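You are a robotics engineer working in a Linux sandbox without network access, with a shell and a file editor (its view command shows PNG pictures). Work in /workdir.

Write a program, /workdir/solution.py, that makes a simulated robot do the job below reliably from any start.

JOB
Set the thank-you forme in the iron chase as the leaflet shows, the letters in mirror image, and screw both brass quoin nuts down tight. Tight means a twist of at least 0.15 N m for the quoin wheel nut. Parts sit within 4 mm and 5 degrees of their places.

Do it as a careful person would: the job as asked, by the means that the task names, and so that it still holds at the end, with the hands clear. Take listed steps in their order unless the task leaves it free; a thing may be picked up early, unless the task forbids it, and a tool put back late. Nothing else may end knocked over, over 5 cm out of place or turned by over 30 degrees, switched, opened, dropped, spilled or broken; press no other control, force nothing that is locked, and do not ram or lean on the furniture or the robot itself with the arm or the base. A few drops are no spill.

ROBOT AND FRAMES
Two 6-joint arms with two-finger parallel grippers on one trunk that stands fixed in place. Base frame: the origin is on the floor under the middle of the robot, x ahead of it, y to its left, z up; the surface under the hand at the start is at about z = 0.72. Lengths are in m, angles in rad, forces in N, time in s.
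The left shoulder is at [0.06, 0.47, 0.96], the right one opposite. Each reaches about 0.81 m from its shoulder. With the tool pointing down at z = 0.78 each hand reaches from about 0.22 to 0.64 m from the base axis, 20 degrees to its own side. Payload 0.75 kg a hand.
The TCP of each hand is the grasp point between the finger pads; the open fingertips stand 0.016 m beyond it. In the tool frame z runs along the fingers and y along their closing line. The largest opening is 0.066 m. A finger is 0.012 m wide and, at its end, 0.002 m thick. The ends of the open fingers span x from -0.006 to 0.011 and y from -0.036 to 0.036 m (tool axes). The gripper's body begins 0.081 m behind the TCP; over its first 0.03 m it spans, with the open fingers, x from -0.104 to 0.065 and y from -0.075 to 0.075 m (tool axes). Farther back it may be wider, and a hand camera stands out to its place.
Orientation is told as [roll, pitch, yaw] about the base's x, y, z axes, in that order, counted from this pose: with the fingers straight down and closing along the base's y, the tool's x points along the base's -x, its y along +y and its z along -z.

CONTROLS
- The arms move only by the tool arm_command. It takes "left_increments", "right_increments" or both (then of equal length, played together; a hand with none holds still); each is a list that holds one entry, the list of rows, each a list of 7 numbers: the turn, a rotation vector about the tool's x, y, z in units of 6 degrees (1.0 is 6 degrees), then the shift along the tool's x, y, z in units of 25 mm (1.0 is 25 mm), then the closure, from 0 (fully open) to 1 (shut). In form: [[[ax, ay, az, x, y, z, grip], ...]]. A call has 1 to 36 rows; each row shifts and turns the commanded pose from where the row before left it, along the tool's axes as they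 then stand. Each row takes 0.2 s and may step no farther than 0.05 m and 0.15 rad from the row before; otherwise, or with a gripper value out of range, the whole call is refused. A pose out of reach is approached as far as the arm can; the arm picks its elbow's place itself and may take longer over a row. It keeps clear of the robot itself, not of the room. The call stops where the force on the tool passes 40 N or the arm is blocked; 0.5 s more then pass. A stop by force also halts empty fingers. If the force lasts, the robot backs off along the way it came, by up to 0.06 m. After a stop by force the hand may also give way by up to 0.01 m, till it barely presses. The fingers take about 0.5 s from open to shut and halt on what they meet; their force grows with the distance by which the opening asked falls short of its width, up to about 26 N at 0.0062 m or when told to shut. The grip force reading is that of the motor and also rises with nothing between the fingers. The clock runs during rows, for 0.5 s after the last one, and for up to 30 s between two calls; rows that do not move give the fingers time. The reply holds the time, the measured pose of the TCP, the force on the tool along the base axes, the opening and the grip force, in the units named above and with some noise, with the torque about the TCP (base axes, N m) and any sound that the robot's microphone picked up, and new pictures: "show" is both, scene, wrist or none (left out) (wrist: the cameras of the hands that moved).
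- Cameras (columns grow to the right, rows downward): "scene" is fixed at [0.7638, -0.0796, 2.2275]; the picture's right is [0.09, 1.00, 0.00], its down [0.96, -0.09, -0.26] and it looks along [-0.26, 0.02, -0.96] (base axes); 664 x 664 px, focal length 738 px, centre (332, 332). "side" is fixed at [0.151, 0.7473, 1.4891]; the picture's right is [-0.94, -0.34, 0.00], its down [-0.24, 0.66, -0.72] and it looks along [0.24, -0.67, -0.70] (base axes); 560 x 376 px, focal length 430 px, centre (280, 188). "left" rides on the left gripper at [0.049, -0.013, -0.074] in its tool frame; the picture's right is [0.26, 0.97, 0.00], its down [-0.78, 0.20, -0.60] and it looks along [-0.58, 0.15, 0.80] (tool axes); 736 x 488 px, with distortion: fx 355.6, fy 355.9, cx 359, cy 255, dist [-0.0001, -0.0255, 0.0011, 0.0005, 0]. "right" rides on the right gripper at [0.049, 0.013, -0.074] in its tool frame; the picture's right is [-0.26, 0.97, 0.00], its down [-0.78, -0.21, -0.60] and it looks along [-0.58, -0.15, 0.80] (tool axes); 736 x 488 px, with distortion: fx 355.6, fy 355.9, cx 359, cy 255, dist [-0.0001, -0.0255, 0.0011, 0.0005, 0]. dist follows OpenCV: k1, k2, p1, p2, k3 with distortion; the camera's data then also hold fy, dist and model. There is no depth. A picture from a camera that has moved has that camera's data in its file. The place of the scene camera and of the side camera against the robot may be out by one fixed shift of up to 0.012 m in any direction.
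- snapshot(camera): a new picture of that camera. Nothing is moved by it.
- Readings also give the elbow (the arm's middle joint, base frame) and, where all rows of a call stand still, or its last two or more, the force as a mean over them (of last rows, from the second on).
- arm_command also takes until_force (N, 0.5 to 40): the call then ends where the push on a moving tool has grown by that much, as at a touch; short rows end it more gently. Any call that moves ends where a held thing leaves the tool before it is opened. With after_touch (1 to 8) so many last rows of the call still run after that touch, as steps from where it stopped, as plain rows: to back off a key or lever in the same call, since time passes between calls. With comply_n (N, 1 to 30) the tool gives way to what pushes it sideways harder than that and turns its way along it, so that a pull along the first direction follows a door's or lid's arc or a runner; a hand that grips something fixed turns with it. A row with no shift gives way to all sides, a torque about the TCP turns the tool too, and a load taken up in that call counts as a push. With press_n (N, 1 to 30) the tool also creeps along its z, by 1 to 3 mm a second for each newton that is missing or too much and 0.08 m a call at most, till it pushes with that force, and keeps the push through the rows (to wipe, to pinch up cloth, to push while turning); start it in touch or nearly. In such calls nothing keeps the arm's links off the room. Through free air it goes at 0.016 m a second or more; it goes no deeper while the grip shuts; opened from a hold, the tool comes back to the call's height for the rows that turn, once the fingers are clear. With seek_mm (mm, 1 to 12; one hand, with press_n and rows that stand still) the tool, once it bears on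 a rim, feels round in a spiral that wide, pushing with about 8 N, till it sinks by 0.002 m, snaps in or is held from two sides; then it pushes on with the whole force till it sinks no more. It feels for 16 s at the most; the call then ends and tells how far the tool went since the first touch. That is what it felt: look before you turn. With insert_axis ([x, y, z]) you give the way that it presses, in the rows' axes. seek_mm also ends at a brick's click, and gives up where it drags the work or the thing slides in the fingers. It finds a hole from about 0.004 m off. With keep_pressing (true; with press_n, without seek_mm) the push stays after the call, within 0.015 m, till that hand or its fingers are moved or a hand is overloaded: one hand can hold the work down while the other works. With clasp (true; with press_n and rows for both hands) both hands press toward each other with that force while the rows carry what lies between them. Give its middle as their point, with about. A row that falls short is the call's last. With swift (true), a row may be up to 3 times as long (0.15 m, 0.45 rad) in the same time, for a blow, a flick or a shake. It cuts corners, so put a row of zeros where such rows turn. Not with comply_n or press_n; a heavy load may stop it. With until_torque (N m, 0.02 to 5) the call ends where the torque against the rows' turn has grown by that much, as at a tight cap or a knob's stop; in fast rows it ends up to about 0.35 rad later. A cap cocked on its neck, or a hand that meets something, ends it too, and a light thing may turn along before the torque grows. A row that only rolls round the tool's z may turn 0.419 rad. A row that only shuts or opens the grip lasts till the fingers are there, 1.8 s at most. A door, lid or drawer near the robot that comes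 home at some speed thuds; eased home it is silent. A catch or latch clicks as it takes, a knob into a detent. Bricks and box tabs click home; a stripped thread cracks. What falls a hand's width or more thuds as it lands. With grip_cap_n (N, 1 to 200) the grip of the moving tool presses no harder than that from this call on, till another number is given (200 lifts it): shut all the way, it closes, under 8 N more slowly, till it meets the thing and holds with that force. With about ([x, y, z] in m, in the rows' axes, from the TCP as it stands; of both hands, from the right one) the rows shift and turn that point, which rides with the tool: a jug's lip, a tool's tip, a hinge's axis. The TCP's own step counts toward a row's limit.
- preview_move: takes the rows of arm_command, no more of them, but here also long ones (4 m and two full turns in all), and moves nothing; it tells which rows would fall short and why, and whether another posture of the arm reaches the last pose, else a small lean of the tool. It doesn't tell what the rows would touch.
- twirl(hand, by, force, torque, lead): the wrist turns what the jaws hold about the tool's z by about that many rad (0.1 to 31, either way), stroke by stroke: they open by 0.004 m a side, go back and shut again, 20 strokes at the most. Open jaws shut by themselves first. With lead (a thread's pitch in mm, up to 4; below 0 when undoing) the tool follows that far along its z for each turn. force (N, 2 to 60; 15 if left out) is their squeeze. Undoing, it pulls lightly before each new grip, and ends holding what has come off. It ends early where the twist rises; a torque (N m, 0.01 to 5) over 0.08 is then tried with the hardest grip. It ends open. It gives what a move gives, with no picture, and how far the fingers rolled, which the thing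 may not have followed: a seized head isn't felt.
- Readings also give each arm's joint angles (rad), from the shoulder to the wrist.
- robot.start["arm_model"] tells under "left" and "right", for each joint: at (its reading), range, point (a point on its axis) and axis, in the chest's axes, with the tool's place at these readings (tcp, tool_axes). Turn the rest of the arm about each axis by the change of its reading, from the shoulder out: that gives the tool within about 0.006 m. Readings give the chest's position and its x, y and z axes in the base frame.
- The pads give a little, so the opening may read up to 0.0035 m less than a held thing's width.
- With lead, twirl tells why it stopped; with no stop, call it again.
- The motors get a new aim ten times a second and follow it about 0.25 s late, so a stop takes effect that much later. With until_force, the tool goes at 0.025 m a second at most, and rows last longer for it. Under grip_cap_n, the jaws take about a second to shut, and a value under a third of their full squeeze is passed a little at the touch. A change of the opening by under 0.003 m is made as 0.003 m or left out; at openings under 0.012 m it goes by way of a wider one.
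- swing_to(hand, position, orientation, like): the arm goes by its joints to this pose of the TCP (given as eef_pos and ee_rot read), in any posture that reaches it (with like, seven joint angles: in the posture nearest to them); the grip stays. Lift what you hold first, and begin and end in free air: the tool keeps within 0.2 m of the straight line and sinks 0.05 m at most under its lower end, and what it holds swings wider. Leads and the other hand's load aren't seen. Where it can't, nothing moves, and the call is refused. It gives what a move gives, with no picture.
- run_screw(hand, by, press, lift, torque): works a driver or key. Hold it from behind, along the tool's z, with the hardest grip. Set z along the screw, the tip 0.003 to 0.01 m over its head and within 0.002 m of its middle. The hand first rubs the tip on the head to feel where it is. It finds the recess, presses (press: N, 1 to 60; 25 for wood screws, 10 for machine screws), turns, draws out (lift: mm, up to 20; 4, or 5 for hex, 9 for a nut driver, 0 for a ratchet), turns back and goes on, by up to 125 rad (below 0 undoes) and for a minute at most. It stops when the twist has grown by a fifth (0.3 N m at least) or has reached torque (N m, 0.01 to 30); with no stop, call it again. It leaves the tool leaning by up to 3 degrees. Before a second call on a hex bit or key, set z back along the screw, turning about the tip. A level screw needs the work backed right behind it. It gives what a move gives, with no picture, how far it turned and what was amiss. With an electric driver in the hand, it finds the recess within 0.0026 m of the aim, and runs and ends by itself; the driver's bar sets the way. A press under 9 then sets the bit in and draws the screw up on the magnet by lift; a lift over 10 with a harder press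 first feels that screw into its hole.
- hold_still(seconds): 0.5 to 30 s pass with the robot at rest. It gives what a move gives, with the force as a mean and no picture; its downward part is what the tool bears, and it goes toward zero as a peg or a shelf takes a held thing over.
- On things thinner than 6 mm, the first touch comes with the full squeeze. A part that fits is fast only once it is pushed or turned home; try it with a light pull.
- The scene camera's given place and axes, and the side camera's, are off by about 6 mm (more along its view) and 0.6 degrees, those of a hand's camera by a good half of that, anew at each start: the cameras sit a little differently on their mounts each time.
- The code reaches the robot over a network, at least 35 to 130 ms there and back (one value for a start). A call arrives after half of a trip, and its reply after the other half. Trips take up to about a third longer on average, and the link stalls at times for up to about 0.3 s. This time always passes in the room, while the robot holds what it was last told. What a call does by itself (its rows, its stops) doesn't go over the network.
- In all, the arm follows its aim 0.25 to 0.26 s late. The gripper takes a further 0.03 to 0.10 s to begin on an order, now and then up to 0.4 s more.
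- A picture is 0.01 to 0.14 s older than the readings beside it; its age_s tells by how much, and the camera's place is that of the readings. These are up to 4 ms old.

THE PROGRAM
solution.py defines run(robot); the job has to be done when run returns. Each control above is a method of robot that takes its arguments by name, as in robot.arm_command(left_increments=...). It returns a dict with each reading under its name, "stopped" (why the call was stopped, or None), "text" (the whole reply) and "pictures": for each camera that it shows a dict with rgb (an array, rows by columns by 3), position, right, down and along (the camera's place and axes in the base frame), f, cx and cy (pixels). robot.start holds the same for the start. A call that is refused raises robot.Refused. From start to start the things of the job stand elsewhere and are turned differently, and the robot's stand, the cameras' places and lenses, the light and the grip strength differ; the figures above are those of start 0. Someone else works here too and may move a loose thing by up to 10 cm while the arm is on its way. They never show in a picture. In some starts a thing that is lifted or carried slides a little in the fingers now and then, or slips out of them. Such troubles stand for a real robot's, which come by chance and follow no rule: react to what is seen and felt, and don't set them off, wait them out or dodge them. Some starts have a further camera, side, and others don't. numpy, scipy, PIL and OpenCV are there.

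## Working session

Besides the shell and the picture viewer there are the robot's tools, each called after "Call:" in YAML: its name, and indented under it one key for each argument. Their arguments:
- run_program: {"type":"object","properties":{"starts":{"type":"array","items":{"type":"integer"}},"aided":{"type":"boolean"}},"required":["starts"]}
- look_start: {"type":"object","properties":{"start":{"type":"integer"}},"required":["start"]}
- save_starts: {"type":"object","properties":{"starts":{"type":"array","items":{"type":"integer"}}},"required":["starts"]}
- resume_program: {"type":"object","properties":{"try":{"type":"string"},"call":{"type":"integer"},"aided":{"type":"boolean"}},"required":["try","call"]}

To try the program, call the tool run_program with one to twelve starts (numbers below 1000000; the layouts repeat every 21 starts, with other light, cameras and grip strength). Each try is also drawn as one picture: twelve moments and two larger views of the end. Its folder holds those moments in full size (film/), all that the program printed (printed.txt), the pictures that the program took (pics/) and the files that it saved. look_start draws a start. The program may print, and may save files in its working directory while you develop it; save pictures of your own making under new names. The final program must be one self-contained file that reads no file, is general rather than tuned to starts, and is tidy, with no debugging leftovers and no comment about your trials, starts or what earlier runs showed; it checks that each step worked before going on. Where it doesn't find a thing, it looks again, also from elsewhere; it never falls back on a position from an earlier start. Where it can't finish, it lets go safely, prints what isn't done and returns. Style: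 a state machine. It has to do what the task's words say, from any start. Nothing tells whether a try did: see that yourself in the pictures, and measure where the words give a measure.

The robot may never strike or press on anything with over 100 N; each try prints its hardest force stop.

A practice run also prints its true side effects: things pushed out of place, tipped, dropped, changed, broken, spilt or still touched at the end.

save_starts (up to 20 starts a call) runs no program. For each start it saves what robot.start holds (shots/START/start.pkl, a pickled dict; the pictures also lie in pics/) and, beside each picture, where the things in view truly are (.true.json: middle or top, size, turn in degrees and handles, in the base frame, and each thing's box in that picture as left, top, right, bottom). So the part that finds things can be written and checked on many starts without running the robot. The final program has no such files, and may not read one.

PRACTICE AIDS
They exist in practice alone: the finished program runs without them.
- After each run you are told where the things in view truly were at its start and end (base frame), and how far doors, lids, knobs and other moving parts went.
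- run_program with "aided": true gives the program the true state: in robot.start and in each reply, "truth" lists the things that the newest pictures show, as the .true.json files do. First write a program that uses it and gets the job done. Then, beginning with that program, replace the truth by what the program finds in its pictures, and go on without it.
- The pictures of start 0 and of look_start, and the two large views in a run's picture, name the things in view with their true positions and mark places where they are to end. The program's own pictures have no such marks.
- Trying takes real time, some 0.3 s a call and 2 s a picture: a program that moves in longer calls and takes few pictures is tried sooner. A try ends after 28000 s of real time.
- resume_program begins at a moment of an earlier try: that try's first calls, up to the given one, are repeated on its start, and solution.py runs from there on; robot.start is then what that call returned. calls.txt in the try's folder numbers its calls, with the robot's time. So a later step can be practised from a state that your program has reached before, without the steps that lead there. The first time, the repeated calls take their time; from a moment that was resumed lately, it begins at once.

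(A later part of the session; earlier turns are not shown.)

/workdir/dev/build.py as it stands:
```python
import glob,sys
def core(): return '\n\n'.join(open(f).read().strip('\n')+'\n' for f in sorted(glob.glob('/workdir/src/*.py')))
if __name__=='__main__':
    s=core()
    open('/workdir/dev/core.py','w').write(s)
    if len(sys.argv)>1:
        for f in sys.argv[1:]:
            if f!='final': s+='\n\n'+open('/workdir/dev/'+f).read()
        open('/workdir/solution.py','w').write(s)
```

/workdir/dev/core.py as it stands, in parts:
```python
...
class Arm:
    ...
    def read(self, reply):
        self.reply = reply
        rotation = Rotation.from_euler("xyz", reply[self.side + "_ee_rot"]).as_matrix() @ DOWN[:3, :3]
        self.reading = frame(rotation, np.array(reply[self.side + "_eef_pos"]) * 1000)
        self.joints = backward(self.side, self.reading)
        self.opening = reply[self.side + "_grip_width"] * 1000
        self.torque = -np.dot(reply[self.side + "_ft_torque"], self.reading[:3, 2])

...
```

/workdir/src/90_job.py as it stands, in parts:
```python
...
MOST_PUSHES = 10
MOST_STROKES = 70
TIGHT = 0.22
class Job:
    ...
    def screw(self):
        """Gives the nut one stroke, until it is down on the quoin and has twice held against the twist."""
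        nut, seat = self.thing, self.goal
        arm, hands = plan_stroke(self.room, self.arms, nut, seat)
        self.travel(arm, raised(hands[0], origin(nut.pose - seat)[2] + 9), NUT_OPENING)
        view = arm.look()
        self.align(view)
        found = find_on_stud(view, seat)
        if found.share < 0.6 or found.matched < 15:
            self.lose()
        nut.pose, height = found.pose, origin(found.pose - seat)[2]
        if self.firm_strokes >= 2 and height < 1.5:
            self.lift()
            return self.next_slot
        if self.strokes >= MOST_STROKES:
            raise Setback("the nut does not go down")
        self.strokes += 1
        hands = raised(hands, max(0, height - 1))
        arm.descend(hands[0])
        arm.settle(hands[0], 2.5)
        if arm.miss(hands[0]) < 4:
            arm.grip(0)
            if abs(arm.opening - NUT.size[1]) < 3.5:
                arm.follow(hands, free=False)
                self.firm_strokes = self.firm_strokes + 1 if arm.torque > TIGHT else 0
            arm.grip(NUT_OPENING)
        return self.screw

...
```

```bash
cd /workdir; sed -n 1,135p tmp/mock19/log.txt | cut -c1-170; sed -n 262,335p tmp/mock19/log.txt | cut -c1-170
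```

```text
#0 t0 cpu7 prepare quoin
#5 t7 cpu14 calibrate quoin
#35 t79 cpu22 survey quoin
   #37 spot nut:0.94 T:0.93 hea:0.92 K:0.73
#37 t84 cpu26 survey quoin
   #39 spot nar:0.90 nar:0.75
#39 t89 cpu29 survey quoin
   #41 spot reg:1.00 nar:0.95 quo:0.92 wid:0.80
#41 t92 cpu33 survey quoin
   #43 spot quo:0.99 nut:0.96 wid:0.82 wid:0.81
#43 t95 cpu36 survey quoin
   #45 spot 
#45 t99 cpu37 survey quoin
   #48 spot quo:0.93 U:0.82
#48 t106 cpu39 survey quoin
   #50 spot quo:0.98 hea:0.95 Y:0.93 nut:0.93 H:0.90 N:0.87 A:0.78
#50 t110 cpu42 survey quoin
   #52 spot hea:0.98 E:0.93 T:0.92 O:0.91 N:0.88 A:0.72
#52 t113 cpu45 survey quoin
   #54 spot L:0.93 U:0.91
#54 t118 cpu46 survey quoin
   #56 spot Y:0.95 A:0.91 U:0.90
#56 t121 cpu48 survey quoin
   #58 spot nut:0.97 hea:0.96 H:0.91 A:0.82
#58 t124 cpu50 survey quoin
   #60 spot 
#60 t128 cpu51 survey quoin
   #63 spot nar:0.85
#63 t134 cpu51 survey quoin
   #65 spot nar:0.95 reg:0.88
#65 t137 cpu54 survey quoin
   #67 spot 
#67 t140 cpu54 survey quoin
   #69 spot 
#69 t144 cpu55 choose quoin
#69 t144 cpu55 review quoin
     align [ 0.1  0.  -0.5]
#71 t150 cpu55 choose quoin
#71 t150 cpu55 inspect quoin
   #73 spot quo:1.00 nut:0.97 nar:0.79
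#73 t154 cpu57 grasp quoin
   plan right tilt 13 tip [0.9 0.  7.6] w 26  gap [0. 0.] 473.2 -10.3 734.5 90.6d
   #75 near quoin sh 1.00 n 118 moved [-0.6 -0.2  0.2 -0.  -0.   0. ] doubt [0.1 0.  0.2]  true-fit [0.6 0.2] z-0.2 0.0d
     settle 0.4 -> 0.4 in 0
     #77 contact miss [-0.5 -0.  -0.2] F [0 0 3] tq -0.00 op 38.0 q3 2.43
     settle 0.5 -> 0.5 in 0
   #80 in hand sh 1.00 n 105 [ 0.1  0.  -0.1  0.2 -0.1 -0.1] open 24.6  true-fit [0.6 0.3] z-0.2 0.0d
#80 t167 cpu58 carry quoin
#81 t172 cpu58 seat_quoin quoin
   #82 in hand sh 1.00 n 105 [ 0.1  0.  -0.2  0.1  0.1  0. ] open 24.6  true-fit [0.5 0.4] z-0.2 0.1d
     align [-0.1 -0.   0.1]
     settle 0.8 -> 0.8 in 0
     #84 contact miss [-0.4  0.1  0.2] F [0 0 3] tq -0.00 op 24.6 q3 0.69
     #85 contact miss [-0.3  0.6  0.2] F [0 0 3] tq -0.00 op 24.6 q3 0.69
#87 t180 cpu58 choose quoin
#87 t180 cpu58 check_quoin quoin
     align [0.1 0.1 0. ]
   #89 near quoin sh 1.00 n 107 moved [ 0.5  0.2  0.4 -0.  -0.   0.1] doubt [0.2 0.1 0.2]  true-fit [0.6 0.8] z-0.4 0.1d
#89 t182 cpu58 next_slot quoin
#89 t182 cpu58 choose quoin
#89 t182 cpu58 inspect quoin
   #92 spot quo:1.00
#92 t192 cpu60 grasp quoin
   plan left tilt 6 tip [-0.4  0.   7. ] w 26 rock 6 staged 311.0 -20.0 720.0 157.5d
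   #94 near quoin sh 1.00 n 121 moved [ 0.4  0.   0.2 -0.   0.  -0.1] doubt [0.1 0.  0.2]  true-fit [0.8 0.4] z-0.2 0.0d
     settle 1.2 -> 1.2 in 0
     #96 contact miss [ 0.1 -0.6  0.4] F [0 0 3] tq -0.00 op 38.0 q3 0.79
     settle 0.7 -> 0.7 in 0
   #99 in hand sh 0.94 n 95 [ 0.4 -1.   0.3 -1.3  0.1  0. ] open 24.5  true-fit [0.7 0.9] z-0.6 0.0d
#99 t204 cpu60 carry quoin
#100 t209 cpu61 stage quoin
   #101 in hand sh 0.99 n 100 [-0.1  0.1  0.2 -1.1 -0.   0.1] open 24.5  true-fit [ 1.1 -0.3] z-0.4 0.0d
     #102 contact miss [ 0.2  0.4 -0.1] F [0 0 3] tq -0.00 op 24.5 q3 1.22
#104 t216 cpu61 choose quoin
#104 t216 cpu61 inspect quoin
   #107 spot quo:1.00 wid:0.92
#107 t227 cpu62 grasp quoin
   plan right tilt 13 tip [0.9 0.  7.6] w 26  gap [0. 0.] 549.3 -111.1 734.5 0.6d
   #109 near quoin sh 1.00 n 119 moved [-0.1 -0.1  0.1 -0.  -0.   0.1] doubt [0.1 0.  0.2]  true-fit [ 0.9 -0.1] z-0.1 -0.1d
     settle 0.6 -> 0.6 in 0
     #111 contact miss [-0.2  0.1  0. ] F [0 0 3] tq -0.00 op 38.0 q3 1.33
     settle 0.2 -> 0.2 in 0
   #114 in hand sh 0.99 n 103 [ 0.1  0.1  0.5  0.2 -0.   0.1] open 24.8  true-fit [ 0.9 -0.2] z-0.1 0.0d
#114 t238 cpu62 carry quoin
#115 t242 cpu63 seat_quoin quoin
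   #116 in hand sh 1.00 n 104 [-0.  -0.   0.1  0.2 -0.  -0.1] open 24.8  true-fit [ 0.8 -0.3] z0.0 0.0d
     align [0. 0. 0.]
     settle 0.8 -> 0.8 in 0
     #118 contact miss [-0.3 -0.2 -1.2] F [0 0 3] tq -0.00 op 24.8 q3 0.88
     #119 contact miss [ 0.1  0.1 -0.3] F [0 0 3] tq -0.00 op 24.8 q3 0.88
#121 t250 cpu63 choose quoin
#121 t250 cpu63 check_quoin quoin
     align [ 0.1 -0.1  0. ]
   #123 near quoin sh 1.00 n 103 moved [ 0.1  0.   0.1 -0.  -0.   0. ] doubt [0.2 0.  0.2]  true-fit [ 0.9 -0.2] z-0.1 -0.0d
#123 t252 cpu63 next_slot quoin
#123 t252 cpu63 choose nut
#123 t252 cpu63 inspect nut
   #125 spot nut:0.98 wid:0.86
#125 t255 cpu64 grasp nut
   plan right tilt 13 tip [-0.4  0.8  2.6] w 24  gap [0. 0.] 473.2 -10.3 745.0 -39.4d
   #127 near nut sh 1.00 n 48 moved [ 0.4 -0.7  0.2  0.   0.   0. ] doubt [0.1 0.1 0.2]  true-fit [0.2 0.3] z-0.2 -30.9d
     settle 0.3 -> 0.3 in 0
     #129 contact miss [0.6 0.1 0.4] F [0 0 3] tq -0.00 op 36.0 q3 1.56
     settle 0.7 -> 0.7 in 0
   #132 in hand sh 1.00 n 38 [ 0.8  0.3 -0.8  0.1 -1.3 -0. ] open 22.5  true-fit [-0.2  1.4] z-1.5 -30.9d
#132 t269 cpu65 carry nut
#133 t272 cpu65 start_nut nut
   #134 in hand sh 1.00 n 38 [ 0.   0.  -0.1  0.1 -0.1 -0. ] open 22.5  true-fit [1.5 0.8] z-52.7 40.0d
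     align [-0.2  0.2 -0.2]
     settle 0.7 -> 0.7 in 0
     #136 contact miss [-0.8  0.8 -0.2] F [0 0 3] tq -0.00 op 22.5 q3 0.68
     #137 contact miss [-0.1  0.3 -0.1] F [0 0 3] tq -0.00 op 22.5 q3 0.73
     #138 contact miss [-0.  -0.  -7.3] F [0 0 3] tq -0.00 op 22.5 q3 0.73
     #139 contact miss [-0.  -0.  -0.3] F [0 0 3] tq -0.00 op 22.5 q3 0.73
#141 t284 cpu65 choose nut
#141 t284 cpu65 screw nut
   stroke right 15 tilt 14
     align [-0.1 -0.1  0.1]
   #143 on stud [-0.  -1.4  9. ] sh 1.00 n 48
     #144 contact miss [ 0.1 -0.5 -0.9] F [0 0 3] tq -0.00 op 35.0 q3 0.67
     settle 1.1 -> 1.1 in 0
     #146 contact miss [-0.1 -0.2  0.4] F [0 0 3] tq -0.00 op 22.5 q3 0.67
#147 t297 cpu66 screw nut
     align [-0.1 -0.1  0.1]
   #149 on stud [ 0.  -1.4  8.7] sh 1.00 n 48
     #150 contact miss [-0.4  0.  -0.8] F [0 0 3] tq -0.00 op 35.0 q3 0.67
     settle 0.9 -> 0.9 in 0
     #152 contact miss [ 1.1 -0.5  0.1] F [0 0 3] tq -0.00 op 22.5 q3 0.67
#153 t312 cpu66 screw nut
     align [-0.1 -0.2  0.1]
   #155 on stud [-0.  -1.5  8.3] sh 1.00 n 48
     #156 contact miss [-0.   0.3 -0.3] F [0 0 3] tq -0.00 op 35.0 q3 0.67
     settle 0.4 -> 0.4 in 0
     #158 contact miss [ 0.6 -0.5  0.4] F [0 0 3] tq -0.00 op 22.5 q3 0.67
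#159 t326 cpu67 screw nut
     align [0. 0. 0.]
   #287 on stud [ 0.1 -1.5  1.6] sh 1.00 n 48
     #288 contact miss [-0.3  0.6 -0.3] F [0 0 3] tq -0.00 op 35.0 q3 0.68
     settle 0.7 -> 0.7 in 0
     #290 contact miss [-0.2 -0.6 -0.7] F [0 0 3] tq 0.39 op 22.5 q3 0.67
#291 t652 cpu83 screw nut
     align [0. 0. 0.]
   #293 on stud [ 0.1 -1.5  1.5] sh 1.00 n 48
     #294 contact miss [0.6 0.3 0.5] F [0 0 3] tq -0.00 op 35.0 q3 0.67
     settle 0.8 -> 0.8 in 0
     #296 contact miss [-0.  -0.2 -0.1] F [0 0 3] tq 0.39 op 22.5 q3 0.67
#297 t667 cpu83 screw nut
     align [0. 0. 0.]
   #299 on stud [ 0.1 -1.5  1.5] sh 1.00 n 48
#300 t676 cpu84 next_slot nut
#300 t676 cpu84 choose nut
#300 t676 cpu84 inspect nut
   #303 spot nut:0.97 hea:0.93
#303 t684 cpu85 grasp nut
   plan left tilt 0 tip [0.  0.  1.5] w 24  staged 311.0 0.0 720.0 -0.0d
   #305 near nut sh 1.00 n 48 moved [ 0.2  0.5  0.2 -0.  -0.   0. ] doubt [0.1 0.1 0.2]  true-fit [ 0.5 -0.4] z-0.2 8.7d
     settle 0.6 -> 0.6 in 0
     #307 contact miss [ 0.3 -0.1  0.1] F [0 0 3] tq -0.00 op 36.0 q3 2.52
     settle 0.3 -> 0.3 in 0
   #310 in hand sh 1.00 n 37 [ 0.9 -0.1 -1.7 -0.1 -1.4 -0. ] open 22.5  true-fit [ 0.7 -1.4] z-2.0 8.6d
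#310 t697 cpu86 carry nut
#311 t702 cpu86 stage nut
   #312 in hand sh 1.00 n 37 [ 0.1 -0.  -0.2 -0.  -0.2 -0. ] open 22.5  true-fit [ 0.6 -1.6] z-2.1 8.6d
     #313 contact miss [ 0.4 -0.1  0.1] F [0 0 3] tq -0.00 op 22.5 q3 1.12
#315 t709 cpu86 choose nut
#315 t709 cpu86 inspect nut
   #317 spot nut:0.98 wid:0.91
#317 t711 cpu87 grasp nut
   plan right tilt 13 tip [0.4 0.8 2.6] w 24  gap [0. 0.] 549.3 -111.1 745.0 0.6d
   #320 near nut sh 0.98 n 47 moved [-0.6 -0.8  0.2  0.  -0.   0. ] doubt [0.1 0.1 0.2]  true-fit [0.9 0.6] z-0.2 8.8d
     settle 1.0 -> 1.0 in 0
     #322 contact miss [-0.   0.2 -0.2] F [0 0 3] tq -0.00 op 36.0 q3 1.47
     settle 0.3 -> 0.3 in 0
   #325 in hand sh 1.00 n 38 [ 0.6  0.3 -1.3  0.1 -1.3 -0. ] open 22.5  true-fit [1.5 1.3] z-1.3 8.7d
#325 t731 cpu88 carry nut
#326 t734 cpu88 start_nut nut
   #327 in hand sh 1.00 n 38 [ 0.1  0.  -0.2  0.1  0.  -0. ] open 22.5  true-fit [ 1.4 -0.7] z-53.1 -0.1d
     align [-0.1 -0.   0.1]
     settle 0.7 -> 0.7 in 0
     #329 contact miss [-0.6 -1.  -1.9] F [0 0 3] tq -0.00 op 22.5 q3 0.86
     #330 contact miss [0.  0.2 0.1] F [0 0 3] tq -0.00 op 22.5 q3 0.84
     #331 contact miss [-0.4 -0.4 -6.5] F [0 0 3] tq -0.00 op 22.5 q3 0.84
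     #332 contact miss [0.2 0.2 0.6] F [0 0 3] tq -0.00 op 22.5 q3 0.84
#334 t746 cpu88 choose nut
#334 t746 cpu88 screw nut
   stroke right 16 tilt 9
     align [-0.2 -0.1  0.1]
   #336 on stud [-0.2 -1.3  9.4] sh 1.00 n 48
     #337 contact miss [ 0.7 -0.2  1. ] F [0 0 3] tq -0.00 op 35.0 q3 0.63
     settle 1.2 -> 1.2 in 0
     #339 contact miss [-0.2  0.2 -0.7] F [0 0 3] tq -0.00 op 22.5 q3 0.64
#340 t759 cpu88 screw nut
     align [-0.1 -0.1  0.1]
   #342 on stud [-0.2 -1.3  9. ] sh 1.00 n 48
     #343 contact miss [-0.1  0.2  0.4] F [0 0 3] tq -0.00 op 35.0 q3 0.64
     settle 0.5 -> 0.5 in 0
     #345 contact miss [-0.5  0.1  0. ] F [0 0 3] tq -0.00 op 22.5 q3 0.64
#346 t775 cpu89 screw nut
     align [-0.2 -0.1  0.1]
   #348 on stud [-0.3 -1.3  8.6] sh 1.00 n 48
     #349 contact miss [0.3 0.1 0.4] F [0 0 3] tq -0.00 op 35.0 q3 0.64
     settle 0.5 -> 0.5 in 0
     #351 contact miss [-0.3  0.3 -0.2] F [0 0 3] tq -0.00 op 22.5 q3 0.64
#352 t790 cpu90 screw nut
     align [-0.2 -0.1  0.1]
   #354 on stud [-0.2 -1.3  8.2] sh 1.00 n 48
     #355 contact miss [-0.5 -0.2 -1.4] F [0 0 3] tq -0.00 op 35.0 q3 0.64
     settle 1.5 -> 1.5 in 0
     #357 contact miss [-0.4 -0.5 -0.6] F [0 0 3] tq -0.00 op 22.5 q3 0.64
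```

```bash
cd /workdir; python - <<'EOF'
def sub(f,a,b):
    s=open(f).read(); assert s.count(a)==1,(f,a,s.count(a)); open(f,'w').write(s.replace(a,b))
sub('src/90_job.py','self.firm_strokes >= 2 and height < 1.5','self.firm_strokes >= 2 and height < 3')
sub('src/90_job.py','MOST_STROKES = 70','MOST_STROKES = 45')
EOF
cd dev; cat > opt.py <<'EOF'
SLOTS=[15,16,17,18]
MOST_SETBACKS=3
EOF
python build.py hook.py opt.py; export OMP_NUM_THREADS=1 OPENBLAS_NUM_THREADS=1; timeout 400 python mock.py 3 | tail -5; grep -c . ../tmp/mock3/log.txt
```

```text
514
```

```bash
cd /workdir; grep -n '!!' tmp/mock3/log.txt; grep -n "^#" tmp/mock3/log.txt | awk '{print $4,$5}' | uniq -c; tail -22 tmp/mock3/log.txt | cut -c1-160
```

```text
241:!! #282 screw: the nut is not where it was
      1 prepare quoin
      1 calibrate quoin
     14 survey quoin
      1 choose quoin
      1 review quoin
      1 choose quoin
      1 inspect quoin
      1 grasp quoin
      1 carry quoin
      1 stage quoin
      1 choose quoin
      1 inspect quoin
      1 grasp quoin
      1 carry quoin
      1 seat_quoin quoin
      1 choose quoin
      1 check_quoin quoin
      1 next_slot quoin
      1 choose quoin
      1 inspect quoin
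      1 grasp quoin
      1 carry quoin
      1 stage quoin
      1 choose quoin
      1 inspect quoin
      1 grasp quoin
      1 carry quoin
      1 seat_quoin quoin
      1 choose quoin
      1 check_quoin quoin
      1 next_slot quoin
      1 choose nut
      1 inspect nut
      1 grasp nut
      1 carry nut
      1 stage nut
      1 choose nut
      1 inspect nut
      1 grasp nut
      1 carry nut
      1 start_nut nut
      1 choose nut
     13 screw nut
      1 next_slot nut
      1 choose nut
      1 inspect nut
      1 grasp nut
      1 carry nut
      1 start_nut nut
      1 choose nut
      1 screw nut
      1 recover nut
      1 choose nut
      1 search nut
      1 choose nut
      1 search nut
      1 choose nut
      1 search nut
      1 choose nut
      1 search nut
      1 choose nut
      1 search nut
      1 choose nut
      1 search nut
      1 choose nut
      1 search nut
      1 choose nut
      1 search nut
      1 choose nut
      1 search nut
      1 choose nut
      1 search nut
      1 choose nut
      1 search nut
      1 choose nut
      1 search nut
      1 choose nut
      1 search nut
      1 choose nut
      1 search nut
      1 choose nut
      1 search nut
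      1 choose nut
      1 search nut
      1 choose nut
      1 search nut
      1 choose nut
      1 search nut
      1 choose nut
      1 search nut
      1 choose nut
      1 search nut
      1 choose nut
      1 search nut
      1 choose nut
      1 search nut
      1 choose nut
      1 search nut
      1 choose nut
      1 search nut
      1 choose nut
      1 search nut
      1 choose nut
      1 search nut
      1 choose nut
      1 search nut
      1 choose nut
      1 search nut
      1 choose nut
      1 search nut
      1 choose nut
      1 search nut
      1 choose nut
      1 search nut
      1 choose nut
      1 search nut
      1 choose nut
      1 search nut
      1 choose nut
      1 search nut
      1 choose nut
      1 search nut
      1 choose nut
      1 search nut
      1 choose nut
      1 search nut
      1 choose nut
      1 search nut
      1 choose nut
      1 search nut
      1 choose nut
      1 search nut
      1 choose nut
      1 search nut
      1 choose nut
      1 search nut
      1 choose nut
      1 search nut
      1 choose nut
      1 search nut
      1 choose nut
      1 search nut
      1 choose nut
      1 search nut
      1 choose nut
      1 search nut
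      1 choose nut
      1 search nut
      1 choose nut
      1 search nut
      1 choose nut
      1 search nut
      1 choose nut
      1 search nut
      1 choose nut
      1 search nut
      1 choose nut
      1 search nut
      1 choose nut
      1 search nut
      1 choose nut
      1 search nut
      1 choose nut
      1 search nut
      1 choose nut
      1 search nut
      1 choose nut
      1 search nut
      1 choose nut
      1 search nut
      1 choose nut
      1 search nut
      1 choose nut
      1 search nut
      1 choose nut
      1 search nut
      1 choose nut
      1 search nut
      1 choose nut
      1 search nut
      1 choose nut
      1 search nut
      1 choose nut
      1 search nut
      1 choose nut
      1 search nut
      1 choose nut
      1 search nut
      1 choose nut
      1 search nut
      1 choose nut
      1 search nut
      1 choose nut
      1 search nut
      1 choose nut
      1 search nut
      1 choose nut
      1 search nut
      1 choose nut
      1 search nut
      1 choose nut
      1 search nut
      1 choose nut
      1 search nut
      1 choose nut
      1 search nut
      1 choose nut
      1 search nut
      1 choose nut
      1 search nut
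      1 choose nut
      1 search nut
      1 choose nut
      1 search nut
      1 choose nut
      1 search nut
      1 choose nut
      1 search nut
      1 choose nut
      1 search nut
      1 choose nut
      1 search nut
      1 choose nut
      1 search nut
      1 choose nut
      1 search nut
      1 choose nut
      1 search nut
      1 choose nut
      1 search nut
      1 choose nut
      1 search nut
      1 choose nut
      1 search nut
#461 t1019 cpu319 search nut
   #463 spot 
#463 t1023 cpu320 choose nut
#463 t1023 cpu320 search nut
   #465 spot hea:0.99
#465 t1027 cpu322 choose nut
#465 t1027 cpu322 search nut
   #467 spot Y:0.98 A:0.91
#467 t1031 cpu323 choose nut
#467 t1031 cpu323 search nut
   #469 spot A:0.44
#469 t1035 cpu325 choose nut
#469 t1035 cpu325 search nut
   #472 spot 
#472 t1044 cpu325 choose nut
#472 t1044 cpu325 search nut
   #474 spot nar:0.95 L:0.85
#474 t1048 cpu328 choose nut
#474 t1048 cpu328 search nut
   #476 spot 
#476 t1052 cpu329 choose nut
#476 t1052 cpu329 search nut
```

```bash
cd /workdir; sed -n 212,245p tmp/mock3/log.txt | cut -c1-170
```

```text
     #257 contact miss [ 0.8 -0.5  0.1] F [0 0 3] tq 0.40 op 22.5 q3 1.61
#258 t640 cpu98 screw nut
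     align [0.2 0.  0. ]
   #261 on stud [-0.2 -1.1  2. ] sh 1.00 n 48
#262 t653 cpu99 next_slot nut
#262 t653 cpu99 choose nut
#262 t653 cpu99 inspect nut
   #264 spot nut:0.98 Y:0.90 L:0.47
#264 t657 cpu100 grasp nut
   plan left tilt 6 tip [-0.2  0.4  2. ] w 24  gap [0. 0.] 469.5 48.8 745.0 -139.4d
   #266 near nut sh 1.00 n 48 moved [ 0.3 -0.3  0.2  0.   0.   0. ] doubt [0.1 0.1 0.2]  true-fit [0.1 0.7] z-0.2 -30.8d
     settle 0.2 -> 0.2 in 0
     #268 contact miss [ 0.8 -0.3  0.2] F [0 0 3] tq -0.00 op 36.0 q3 1.95
     settle 0.9 -> 0.9 in 0
   #271 in hand sh 1.00 n 37 [ 0.7 -0.1 -1.3 -0.1 -1.6  0. ] open 22.5  true-fit [-0.5  1.5] z-1.4 -30.8d
#271 t668 cpu101 carry nut
#272 t675 cpu101 start_nut nut
   #273 in hand sh 1.00 n 37 [ 0.1 -0.  -0.2 -0.1 -0.1  0. ] open 22.5  true-fit [0.4 0.8] z-53.5 -39.9d
     align [ 0.5 -0.1  0.1]
     settle 0.1 -> 0.1 in 0
     #275 contact miss [ 0.4 -0.2  1. ] F [0 0 3] tq -0.00 op 22.5 q3 0.84
     #276 contact miss [ 0.2  0.2 -0.1] F [0 0 3] tq -0.00 op 22.5 q3 0.83
     #277 contact miss [ 0.2 -0.2 -6. ] F [0 0 3] tq -0.00 op 22.5 q3 0.83
     #278 contact miss [-0.1  0.1 -0.2] F [0 0 3] tq -0.00 op 22.5 q3 0.83
#280 t687 cpu101 choose nut
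#280 t687 cpu101 screw nut
   stroke left 30 tilt 0
     align [0.2 0.2 0.3]
   #282 on stud [-0.7 -0.1  8.2] sh 0.10 n 5
!! #282 screw: the nut is not where it was
#282 t694 cpu102 recover nut
#285 t697 cpu102 choose nut
#285 t697 cpu102 search nut
   #287 spot wid:0.82
```

Call:
run_program:
  starts: [0,1,3,5,7,10,12,19]
  aided: true

```text
start 0: the program ran to its end; ended at 1171 s after 422 calls; force stops 2, the hardest at 45 N; side effects: none; picture: runs/016_start0/film.png
truly, at the start (base frame, m): wood letter o block middle [0.328, 0.155, 0.732], turned 169.0 degrees; wood letter t block middle [0.44, 0.419, 0.732], turned -59.0 degrees; wood heart ornament middle [0.538, 0.243, 0.732], turned -84.0 degrees; wood letter n block middle [0.418, 0.153, 0.732], turned -64.0 degrees; wood letter u block middle [0.304, -0.067, 0.732], turned 99.0 degrees; wood letter k block middle [0.533, 0.168, 0.732], turned -148.0 degrees; wood letter a block middle [0.461, 0.332, 0.732], turned -92.0 degrees; wood heart ornament middle [0.544, 0.322, 0.732], turned 86.0 degrees; wood letter h block middle [0.452, 0.083, 0.732], turned -80.0 degrees; wood letter y block middle [0.535, 0.474, 0.732], turned 93.0 degrees; wide furniture block middle [0.276, -0.18, 0.727], turned 84.0 degrees; wide furniture block middle [0.631, -0.345, 0.727], turned -8.0 degrees; narrow furniture block middle [0.388, -0.36, 0.727], turned 130.0 degrees; narrow furniture block middle [0.637, -0.455, 0.727], turned 32.0 degrees; reglet strip middle [0.342, -0.585, 0.727], turned 170.0 degrees; quoin bar middle [0.503, -0.351, 0.727], turned -90.0 degrees
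truly, at the end (base frame, m): wood letter o block middle [0.328, 0.155, 0.732], turned 169.0 degrees; wood letter t block middle [0.44, 0.419, 0.732], turned -59.0 degrees; wood heart ornament middle [0.538, 0.243, 0.732], turned -84.0 degrees; wood letter n block middle [0.418, 0.153, 0.732], turned -64.0 degrees; wood letter u block middle [0.304, -0.067, 0.732], turned 99.0 degrees; wood letter k block middle [0.533, 0.168, 0.732], turned -148.0 degrees; wood letter a block middle [0.461, 0.332, 0.732], turned -92.0 degrees; wood heart ornament middle [0.544, 0.322, 0.732], turned 86.0 degrees; wood letter h block middle [0.452, 0.083, 0.732], turned -80.0 degrees; wood letter y block middle [0.535, 0.474, 0.732], turned 93.0 degrees; wide furniture block middle [0.276, -0.18, 0.727], turned 84.0 degrees; wide furniture block middle [0.631, -0.345, 0.727], turned -8.0 degrees; narrow furniture block middle [0.388, -0.36, 0.727], turned 130.0 degrees; narrow furniture block middle [0.637, -0.455, 0.727], turned 32.0 degrees; reglet strip middle [0.342, -0.585, 0.727], turned 170.0 degrees; quoin bar middle [0.48, -0.164, 0.733], turned 0.0 degrees
start_nut: the nut does not take the thread
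screw: stopped in row 16 (right hand): the force on the tool passed its limit at 45 N (the readings are from after the stop); the commanded pose is now the measured one
screw: stopped in row 14 (right hand): the force on the tool passed its limit at 40 N (the readings are from after the stop); the commanded pose is now the measured one
to do 0

start 1: the program ran to its end; ended at 1007 s after 500 calls; force stops 0; side effects: none; picture: runs/016_start1/film.png
truly, at the start (base frame, m): wood letter o block middle [0.642, -0.174, 0.732], turned 14.0 degrees; wood letter t block middle [0.333, 0.167, 0.732], turned -97.0 degrees; wood heart ornament middle [0.448, 0.441, 0.732], turned -57.0 degrees; wood letter n block middle [0.292, 0.065, 0.732], turned -102.0 degrees; wood letter u block middle [0.429, 0.154, 0.732], turned 115.0 degrees; wood letter k block middle [0.294, -0.132, 0.732], turned 42.0 degrees; wood letter a block middle [0.434, 0.375, 0.732], turned 76.0 degrees; wood heart ornament middle [0.346, 0.374, 0.732], turned 18.0 degrees; wood letter h block middle [0.523, 0.341, 0.732], turned -146.0 degrees; wood letter y block middle [0.623, 0.428, 0.732], turned -175.0 degrees; wide furniture block middle [0.326, -0.32, 0.727], turned 95.0 degrees; wide furniture block middle [0.419, -0.359, 0.727], turned 96.0 degrees; narrow furniture block middle [0.627, -0.478, 0.727], turned -88.0 degrees; narrow furniture block middle [0.511, -0.592, 0.727], turned 101.0 degrees; reglet strip middle [0.707, -0.365, 0.727], turned -129.0 degrees; quoin bar middle [0.506, -0.323, 0.727], turned -94.0 degrees
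truly, at the end (base frame, m): wood letter o block middle [0.642, -0.174, 0.732], turned 14.0 degrees; wood letter t block middle [0.333, 0.167, 0.732], turned -97.0 degrees; wood heart ornament middle [0.448, 0.441, 0.732], turned -57.0 degrees; wood letter n block middle [0.292, 0.065, 0.732], turned -102.0 degrees; wood letter u block middle [0.429, 0.154, 0.732], turned 115.0 degrees; wood letter k block middle [0.294, -0.132, 0.732], turned 42.0 degrees; wood letter a block middle [0.434, 0.375, 0.732], turned 76.0 degrees; wood heart ornament middle [0.346, 0.374, 0.732], turned 18.0 degrees; wood letter h block middle [0.523, 0.341, 0.732], turned -146.0 degrees; wood letter y block middle [0.623, 0.428, 0.732], turned -175.0 degrees; wide furniture block middle [0.326, -0.32, 0.727], turned 95.0 degrees; wide furniture block middle [0.419, -0.359, 0.727], turned 96.0 degrees; narrow furniture block middle [0.627, -0.478, 0.727], turned -88.0 degrees; narrow furniture block middle [0.511, -0.592, 0.727], turned 101.0 degrees; reglet strip middle [0.707, -0.365, 0.727], turned -129.0 degrees; quoin bar middle [0.405, -0.061, 0.733], turned -90.0 degrees
grasp: the part does not show under the hand
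start_nut: the nut does not take the thread
start_nut: the nut does not take the thread
start_nut: the nut does not take the thread
screw: the nut does not go down
to do 2

start 3: the program ran to its end; ended at 1010 s after 367 calls; force stops 0; side effects: none; picture: runs/016_start3/film.png
truly, at the start (base frame, m): wood letter o block middle [0.357, 0.397, 0.732], turned -16.0 degrees; wood letter t block middle [0.562, 0.378, 0.732], turned 121.0 degrees; wood heart ornament middle [0.281, 0.2, 0.732], turned -127.0 degrees; wood letter n block middle [0.38, 0.318, 0.732], turned -64.0 degrees; wood letter u block middle [0.246, 0.37, 0.732], turned 139.0 degrees; wood letter k block middle [0.479, 0.408, 0.732], turned -114.0 degrees; wood letter a block middle [0.392, 0.589, 0.732], turned 129.0 degrees; wood heart ornament middle [0.584, 0.479, 0.732], turned -11.0 degrees; wood letter h block middle [0.624, 0.355, 0.732], turned 88.0 degrees; wood letter y block middle [0.271, 0.462, 0.732], turned -113.0 degrees; wide furniture block middle [0.401, -0.117, 0.727], turned -8.0 degrees; wide furniture block middle [0.289, 0.006, 0.727], turned 38.0 degrees; narrow furniture block middle [0.301, -0.39, 0.727], turned 53.0 degrees; narrow furniture block middle [0.686, -0.339, 0.727], turned 108.0 degrees; reglet strip middle [0.409, -0.255, 0.727], turned -51.0 degrees; quoin bar middle [0.597, -0.042, 0.727], turned -167.0 degrees
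truly, at the end (base frame, m): wood letter o block middle [0.357, 0.397, 0.732], turned -16.0 degrees; wood letter t block middle [0.562, 0.378, 0.732], turned 121.0 degrees; wood heart ornament middle [0.281, 0.2, 0.732], turned -127.0 degrees; wood letter n block middle [0.38, 0.318, 0.732], turned -64.0 degrees; wood letter u block middle [0.246, 0.37, 0.732], turned 139.0 degrees; wood letter k block middle [0.479, 0.408, 0.732], turned -114.0 degrees; wood letter a block middle [0.392, 0.589, 0.732], turned 129.0 degrees; wood heart ornament middle [0.584, 0.479, 0.732], turned -11.0 degrees; wood letter h block middle [0.624, 0.355, 0.732], turned 88.0 degrees; wood letter y block middle [0.271, 0.462, 0.732], turned -113.0 degrees; wide furniture block middle [0.401, -0.117, 0.727], turned -8.0 degrees; wide furniture block middle [0.289, 0.006, 0.727], turned 38.0 degrees; narrow furniture block middle [0.301, -0.39, 0.727], turned 53.0 degrees; narrow furniture block middle [0.686, -0.339, 0.727], turned 108.0 degrees; reglet strip middle [0.409, -0.255, 0.727], turned -51.0 degrees; quoin bar middle [0.48, 0.037, 0.733], turned -179.0 degrees
screw: stopped in row 21 (left hand): the held thing left the tool; the commanded pose is now the measured one
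screw: stopped in row 13 (left hand): the held thing left the tool; the commanded pose is now the measured one
screw: stopped in row 30 (left hand): the held thing left the tool; the commanded pose is now the measured one
screw: stopped in row 16 (left hand): the held thing left the tool; the commanded pose is now the measured one
to do 2

start 5: the program ran to its end; ended at 834 s after 352 calls; force stops 2, the hardest at 57 N; side effects: none; picture: runs/016_start5/film.png
truly, at the start (base frame, m): wood letter o block middle [0.299, 0.023, 0.732], turned 158.0 degrees; wood letter t block middle [0.313, 0.118, 0.732], turned 39.0 degrees; wood heart ornament middle [0.313, 0.457, 0.732], turned 15.0 degrees; wood letter n block middle [0.446, 0.261, 0.732], turned 97.0 degrees; wood letter u block middle [0.355, 0.244, 0.732], turned 119.0 degrees; wood letter k block middle [0.493, 0.362, 0.732], turned -49.0 degrees; wood letter a block middle [0.617, 0.5, 0.732], turned -144.0 degrees; wood heart ornament middle [0.585, 0.348, 0.732], turned -174.0 degrees; wood letter h block middle [0.235, 0.253, 0.732], turned -146.0 degrees; wood letter y block middle [0.314, 0.329, 0.732], turned 34.0 degrees; wide furniture block middle [0.34, -0.286, 0.727], turned 125.0 degrees; wide furniture block middle [0.631, -0.214, 0.727], turned -86.0 degrees; narrow furniture block middle [0.45, -0.394, 0.727], turned -86.0 degrees; narrow furniture block middle [0.586, -0.471, 0.727], turned 15.0 degrees; reglet strip middle [0.26, -0.093, 0.727], turned 156.0 degrees; quoin bar middle [0.466, -0.262, 0.727], turned -121.0 degrees
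truly, at the end (base frame, m): wood letter o block middle [0.299, 0.023, 0.732], turned 158.0 degrees; wood letter t block middle [0.313, 0.118, 0.732], turned 39.0 degrees; wood heart ornament middle [0.313, 0.457, 0.732], turned 15.0 degrees; wood letter n block middle [0.446, 0.261, 0.732], turned 97.0 degrees; wood letter u block middle [0.355, 0.244, 0.732], turned 119.0 degrees; wood letter k block middle [0.493, 0.362, 0.732], turned -49.0 degrees; wood letter a block middle [0.617, 0.5, 0.732], turned -144.0 degrees; wood heart ornament middle [0.585, 0.348, 0.732], turned -174.0 degrees; wood letter h block middle [0.235, 0.253, 0.732], turned -146.0 degrees; wood letter y block middle [0.314, 0.329, 0.732], turned 34.0 degrees; wide furniture block middle [0.34, -0.286, 0.727], turned 125.0 degrees; wide furniture block middle [0.631, -0.214, 0.727], turned -86.0 degrees; narrow furniture block middle [0.45, -0.394, 0.727], turned -86.0 degrees; narrow furniture block middle [0.586, -0.471, 0.727], turned 15.0 degrees; reglet strip middle [0.26, -0.093, 0.727], turned 156.0 degrees; quoin bar middle [0.404, 0.039, 0.733], turned 90.0 degrees
stage: something lies on the spot
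stage: something lies on the spot
screw: stopped in row 16 (left hand): the held thing left the tool; the commanded pose is now the measured one
screw: stopped in row 31 (left hand): the held thing left the tool; the commanded pose is now the measured one
screw: stopped in row 18 (left hand): the force on the tool passed its limit at 54 N (the readings are from after the stop); the commanded pose is now the measured one
screw: stopped in row 18 (left hand): the force on the tool passed its limit at 57 N (the readings are from after the stop); the commanded pose is now the measured one
to do 2

start 7: the program ran to its end; ended at 1144 s after 547 calls; force stops 0; side effects: none; picture: runs/016_start7/film.png
truly, at the start (base frame, m): wood letter o block middle [0.308, -0.178, 0.732], turned -24.0 degrees; wood letter t block middle [0.559, 0.272, 0.732], turned -176.0 degrees; wood heart ornament middle [0.338, -0.096, 0.732], turned -177.0 degrees; wood letter n block middle [0.322, 0.194, 0.732], turned 10.0 degrees; wood letter u block middle [0.549, 0.42, 0.732], turned 169.0 degrees; wood letter k block middle [0.373, 0.465, 0.732], turned 74.0 degrees; wood letter a block middle [0.205, -0.003, 0.732], turned -106.0 degrees; wood heart ornament middle [0.332, 0.069, 0.732], turned 24.0 degrees; wood letter h block middle [0.483, 0.247, 0.732], turned -101.0 degrees; wood letter y block middle [0.21, 0.311, 0.732], turned -64.0 degrees; wide furniture block middle [0.246, -0.284, 0.727], turned 161.0 degrees; wide furniture block middle [0.386, -0.326, 0.727], turned 84.0 degrees; narrow furniture block middle [0.628, -0.438, 0.727], turned -58.0 degrees; narrow furniture block middle [0.615, -0.587, 0.727], turned 173.0 degrees; reglet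 strip middle [0.399, -0.487, 0.727], turned -12.0 degrees; quoin bar middle [0.475, -0.33, 0.727], turned -87.0 degrees
truly, at the end (base frame, m): wood letter o block middle [0.308, -0.178, 0.732], turned -24.0 degrees; wood letter t block middle [0.559, 0.272, 0.732], turned -176.0 degrees; wood heart ornament middle [0.338, -0.096, 0.732], turned -177.0 degrees; wood letter n block middle [0.322, 0.194, 0.732], turned 10.0 degrees; wood letter u block middle [0.549, 0.42, 0.732], turned 169.0 degrees; wood letter k block middle [0.373, 0.465, 0.732], turned 74.0 degrees; wood letter a block middle [0.205, -0.003, 0.732], turned -106.0 degrees; wood heart ornament middle [0.332, 0.069, 0.732], turned 24.0 degrees; wood letter h block middle [0.483, 0.247, 0.732], turned -101.0 degrees; wood letter y block middle [0.21, 0.311, 0.732], turned -64.0 degrees; wide furniture block middle [0.246, -0.284, 0.727], turned 161.0 degrees; wide furniture block middle [0.386, -0.326, 0.727], turned 84.0 degrees; narrow furniture block middle [0.628, -0.438, 0.727], turned -58.0 degrees; narrow furniture block middle [0.615, -0.587, 0.727], turned 173.0 degrees; reglet strip middle [0.399, -0.487, 0.727], turned -12.0 degrees; quoin bar middle [0.479, -0.163, 0.733], turned 0.0 degrees
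seat_quoin: the quoin does not go over its stud
seat_quoin: the quoin does not go over its stud
screw: the nut does not go down
screw: stopped in row 25 (right hand): the held thing left the tool; the commanded pose is now the measured one
screw: stopped in row 25 (right hand): the held thing left the tool; the commanded pose is now the measured one
screw: stopped in row 29 (right hand): the held thing left the tool; the commanded pose is now the measured one
to do 2

start 10: the program ran to its end; ended at 324 s after 129 calls; force stops 0; side effects: none; picture: runs/016_start10/film.png
truly, at the start (base frame, m): wood letter o block middle [0.326, -0.151, 0.732], turned -106.0 degrees; wood letter t block middle [0.371, 0.271, 0.732], turned -116.0 degrees; wood heart ornament middle [0.456, 0.096, 0.732], turned 86.0 degrees; wood letter n block middle [0.372, -0.093, 0.732], turned -174.0 degrees; wood letter u block middle [0.271, 0.002, 0.732], turned 27.0 degrees; wood letter k block middle [0.357, 0.113, 0.732], turned 179.0 degrees; wood letter a block middle [0.565, 0.185, 0.732], turned -109.0 degrees; wood heart ornament middle [0.46, 0.186, 0.732], turned 35.0 degrees; wood letter h block middle [0.617, 0.389, 0.732], turned -104.0 degrees; wood letter y block middle [0.523, 0.336, 0.732], turned -116.0 degrees; wide furniture block middle [0.333, -0.353, 0.727], turned -97.0 degrees; wide furniture block middle [0.487, -0.371, 0.727], turned -66.0 degrees; narrow furniture block middle [0.396, -0.392, 0.727], turned -179.0 degrees; narrow furniture block middle [0.451, -0.575, 0.727], turned 130.0 degrees; reglet strip middle [0.358, -0.662, 0.727], turned 175.0 degrees; quoin bar middle [0.63, -0.472, 0.727], turned 34.0 degrees
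truly, at the end (base frame, m): wood letter o block middle [0.326, -0.151, 0.732], turned -106.0 degrees; wood letter t block middle [0.371, 0.271, 0.732], turned -116.0 degrees; wood heart ornament middle [0.456, 0.096, 0.732], turned 86.0 degrees; wood letter n block middle [0.372, -0.093, 0.732], turned -174.0 degrees; wood letter u block middle [0.271, 0.002, 0.732], turned 27.0 degrees; wood letter k block middle [0.357, 0.113, 0.732], turned 179.0 degrees; wood letter a block middle [0.565, 0.185, 0.732], turned -109.0 degrees; wood heart ornament middle [0.46, 0.186, 0.732], turned 35.0 degrees; wood letter h block middle [0.617, 0.389, 0.732], turned -104.0 degrees; wood letter y block middle [0.523, 0.336, 0.732], turned -116.0 degrees; wide furniture block middle [0.333, -0.353, 0.727], turned -97.0 degrees; wide furniture block middle [0.487, -0.371, 0.727], turned -66.0 degrees; narrow furniture block middle [0.396, -0.392, 0.727], turned -179.0 degrees; narrow furniture block middle [0.451, -0.575, 0.727], turned 130.0 degrees; reglet strip middle [0.358, -0.662, 0.727], turned 175.0 degrees; quoin bar middle [0.455, -0.113, 0.733], turned 90.0 degrees
carry: stopped in row 9 (right hand): the held thing left the tool; the commanded pose is now the measured one
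recover: the quoin is not where it was
grasp: no way to take it
grasp: no way to take it
grasp: no way to take it
grasp: no way to take it
to do 3

start 12: the program ran to its end; ended at 743 s after 318 calls; force stops 2, the hardest at 54 N; side effects: none; picture: runs/016_start12/film.png
truly, at the start (base frame, m): wood letter o block middle [0.495, 0.339, 0.732], turned -140.0 degrees; wood letter t block middle [0.483, 0.551, 0.732], turned 63.0 degrees; wood heart ornament middle [0.522, 0.401, 0.732], turned 111.0 degrees; wood letter n block middle [0.249, 0.128, 0.732], turned -9.0 degrees; wood letter u block middle [0.414, 0.267, 0.732], turned -98.0 degrees; wood letter k block middle [0.212, 0.447, 0.732], turned 90.0 degrees; wood letter a block middle [0.595, 0.377, 0.732], turned 173.0 degrees; wood heart ornament middle [0.401, 0.209, 0.732], turned -151.0 degrees; wood letter h block middle [0.306, 0.208, 0.732], turned -154.0 degrees; wood letter y block middle [0.484, 0.263, 0.732], turned -96.0 degrees; wide furniture block middle [0.368, -0.246, 0.727], turned -82.0 degrees; wide furniture block middle [0.502, -0.229, 0.727], turned -122.0 degrees; narrow furniture block middle [0.66, -0.186, 0.727], turned 118.0 degrees; narrow furniture block middle [0.614, -0.346, 0.727], turned -28.0 degrees; reglet strip middle [0.441, -0.365, 0.727], turned 167.0 degrees; quoin bar middle [0.383, -0.47, 0.727], turned -17.0 degrees
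truly, at the end (base frame, m): wood letter o block middle [0.495, 0.339, 0.732], turned -140.0 degrees; wood letter t block middle [0.483, 0.551, 0.732], turned 63.0 degrees; wood heart ornament middle [0.522, 0.401, 0.732], turned 111.0 degrees; wood letter n block middle [0.249, 0.128, 0.732], turned -9.0 degrees; wood letter u block middle [0.414, 0.267, 0.732], turned -98.0 degrees; wood letter k block middle [0.212, 0.447, 0.732], turned 90.0 degrees; wood letter a block middle [0.595, 0.377, 0.732], turned 173.0 degrees; wood heart ornament middle [0.401, 0.209, 0.732], turned -151.0 degrees; wood letter h block middle [0.306, 0.208, 0.732], turned -154.0 degrees; wood letter y block middle [0.484, 0.263, 0.732], turned -96.0 degrees; wide furniture block middle [0.368, -0.246, 0.727], turned -82.0 degrees; wide furniture block middle [0.502, -0.229, 0.727], turned -122.0 degrees; narrow furniture block middle [0.66, -0.186, 0.727], turned 118.0 degrees; narrow furniture block middle [0.614, -0.346, 0.727], turned -28.0 degrees; reglet strip middle [0.441, -0.365, 0.727], turned 167.0 degrees; quoin bar middle [0.405, 0.039, 0.733], turned -90.0 degrees
screw: stopped in row 12 (left hand): the force on the tool passed its limit at 43 N (the readings are from after the stop); the commanded pose is now the measured one
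screw: stopped in row 13 (left hand): the force on the tool passed its limit at 54 N (the readings are from after the stop); the commanded pose is now the measured one
screw: stopped in row 28 (left hand): the held thing left the tool; the commanded pose is now the measured one
screw: stopped in row 28 (left hand): the held thing left the tool; the commanded pose is now the measured one
to do 2

start 19: the program ran to its end; ended at 1191 s after 465 calls; force stops 0; side effects: none; picture: runs/016_start19/film.png
truly, at the start (base frame, m): wood letter o block middle [0.293, 0.081, 0.732], turned -146.0 degrees; wood letter t block middle [0.354, 0.074, 0.732], turned -18.0 degrees; wood heart ornament middle [0.375, 0.159, 0.732], turned -139.0 degrees; wood letter n block middle [0.372, 0.278, 0.732], turned -75.0 degrees; wood letter u block middle [0.642, 0.483, 0.732], turned -79.0 degrees; wood letter k block middle [0.448, 0.177, 0.732], turned 26.0 degrees; wood letter a block middle [0.532, 0.366, 0.732], turned 40.0 degrees; wood heart ornament middle [0.419, 0.503, 0.732], turned 131.0 degrees; wood letter h block middle [0.354, 0.502, 0.732], turned 158.0 degrees; wood letter y block middle [0.49, 0.271, 0.732], turned 48.0 degrees; wide furniture block middle [0.297, -0.14, 0.727], turned 104.0 degrees; wide furniture block middle [0.534, -0.286, 0.727], turned -92.0 degrees; narrow furniture block middle [0.606, -0.456, 0.727], turned -93.0 degrees; narrow furniture block middle [0.617, -0.559, 0.727], turned 127.0 degrees; reglet strip middle [0.519, -0.397, 0.727], turned -14.0 degrees; quoin bar middle [0.343, -0.385, 0.727], turned -116.0 degrees
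truly, at the end (base frame, m): wood letter o block middle [0.293, 0.081, 0.732], turned -146.0 degrees; wood letter t block middle [0.354, 0.074, 0.732], turned -18.0 degrees; wood heart ornament middle [0.375, 0.159, 0.732], turned -139.0 degrees; wood letter n block middle [0.372, 0.278, 0.732], turned -75.0 degrees; wood letter u block middle [0.642, 0.483, 0.732], turned -79.0 degrees; wood letter k block middle [0.448, 0.177, 0.732], turned 26.0 degrees; wood letter a block middle [0.532, 0.366, 0.732], turned 40.0 degrees; wood heart ornament middle [0.419, 0.503, 0.732], turned 131.0 degrees; wood letter h block middle [0.354, 0.502, 0.732], turned 158.0 degrees; wood letter y block middle [0.49, 0.271, 0.732], turned 48.0 degrees; wide furniture block middle [0.297, -0.14, 0.727], turned 104.0 degrees; wide furniture block middle [0.534, -0.286, 0.727], turned -92.0 degrees; narrow furniture block middle [0.606, -0.456, 0.727], turned -93.0 degrees; narrow furniture block middle [0.617, -0.559, 0.727], turned 127.0 degrees; reglet strip middle [0.519, -0.397, 0.727], turned -14.0 degrees; quoin bar middle [0.455, -0.012, 0.733], turned -91.0 degrees
seat_quoin: the quoin does not go over its stud
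seat_quoin: the quoin does not go over its stud
screw: stopped in row 21 (right hand): the held thing left the tool; the commanded pose is now the measured one
screw: stopped in row 21 (right hand): the held thing left the tool; the commanded pose is now the measured one
screw: stopped in row 20 (right hand): the held thing left the tool; the commanded pose is now the measured one
screw: stopped in row 20 (right hand): the held thing left the tool; the commanded pose is now the measured one
to do 2
```

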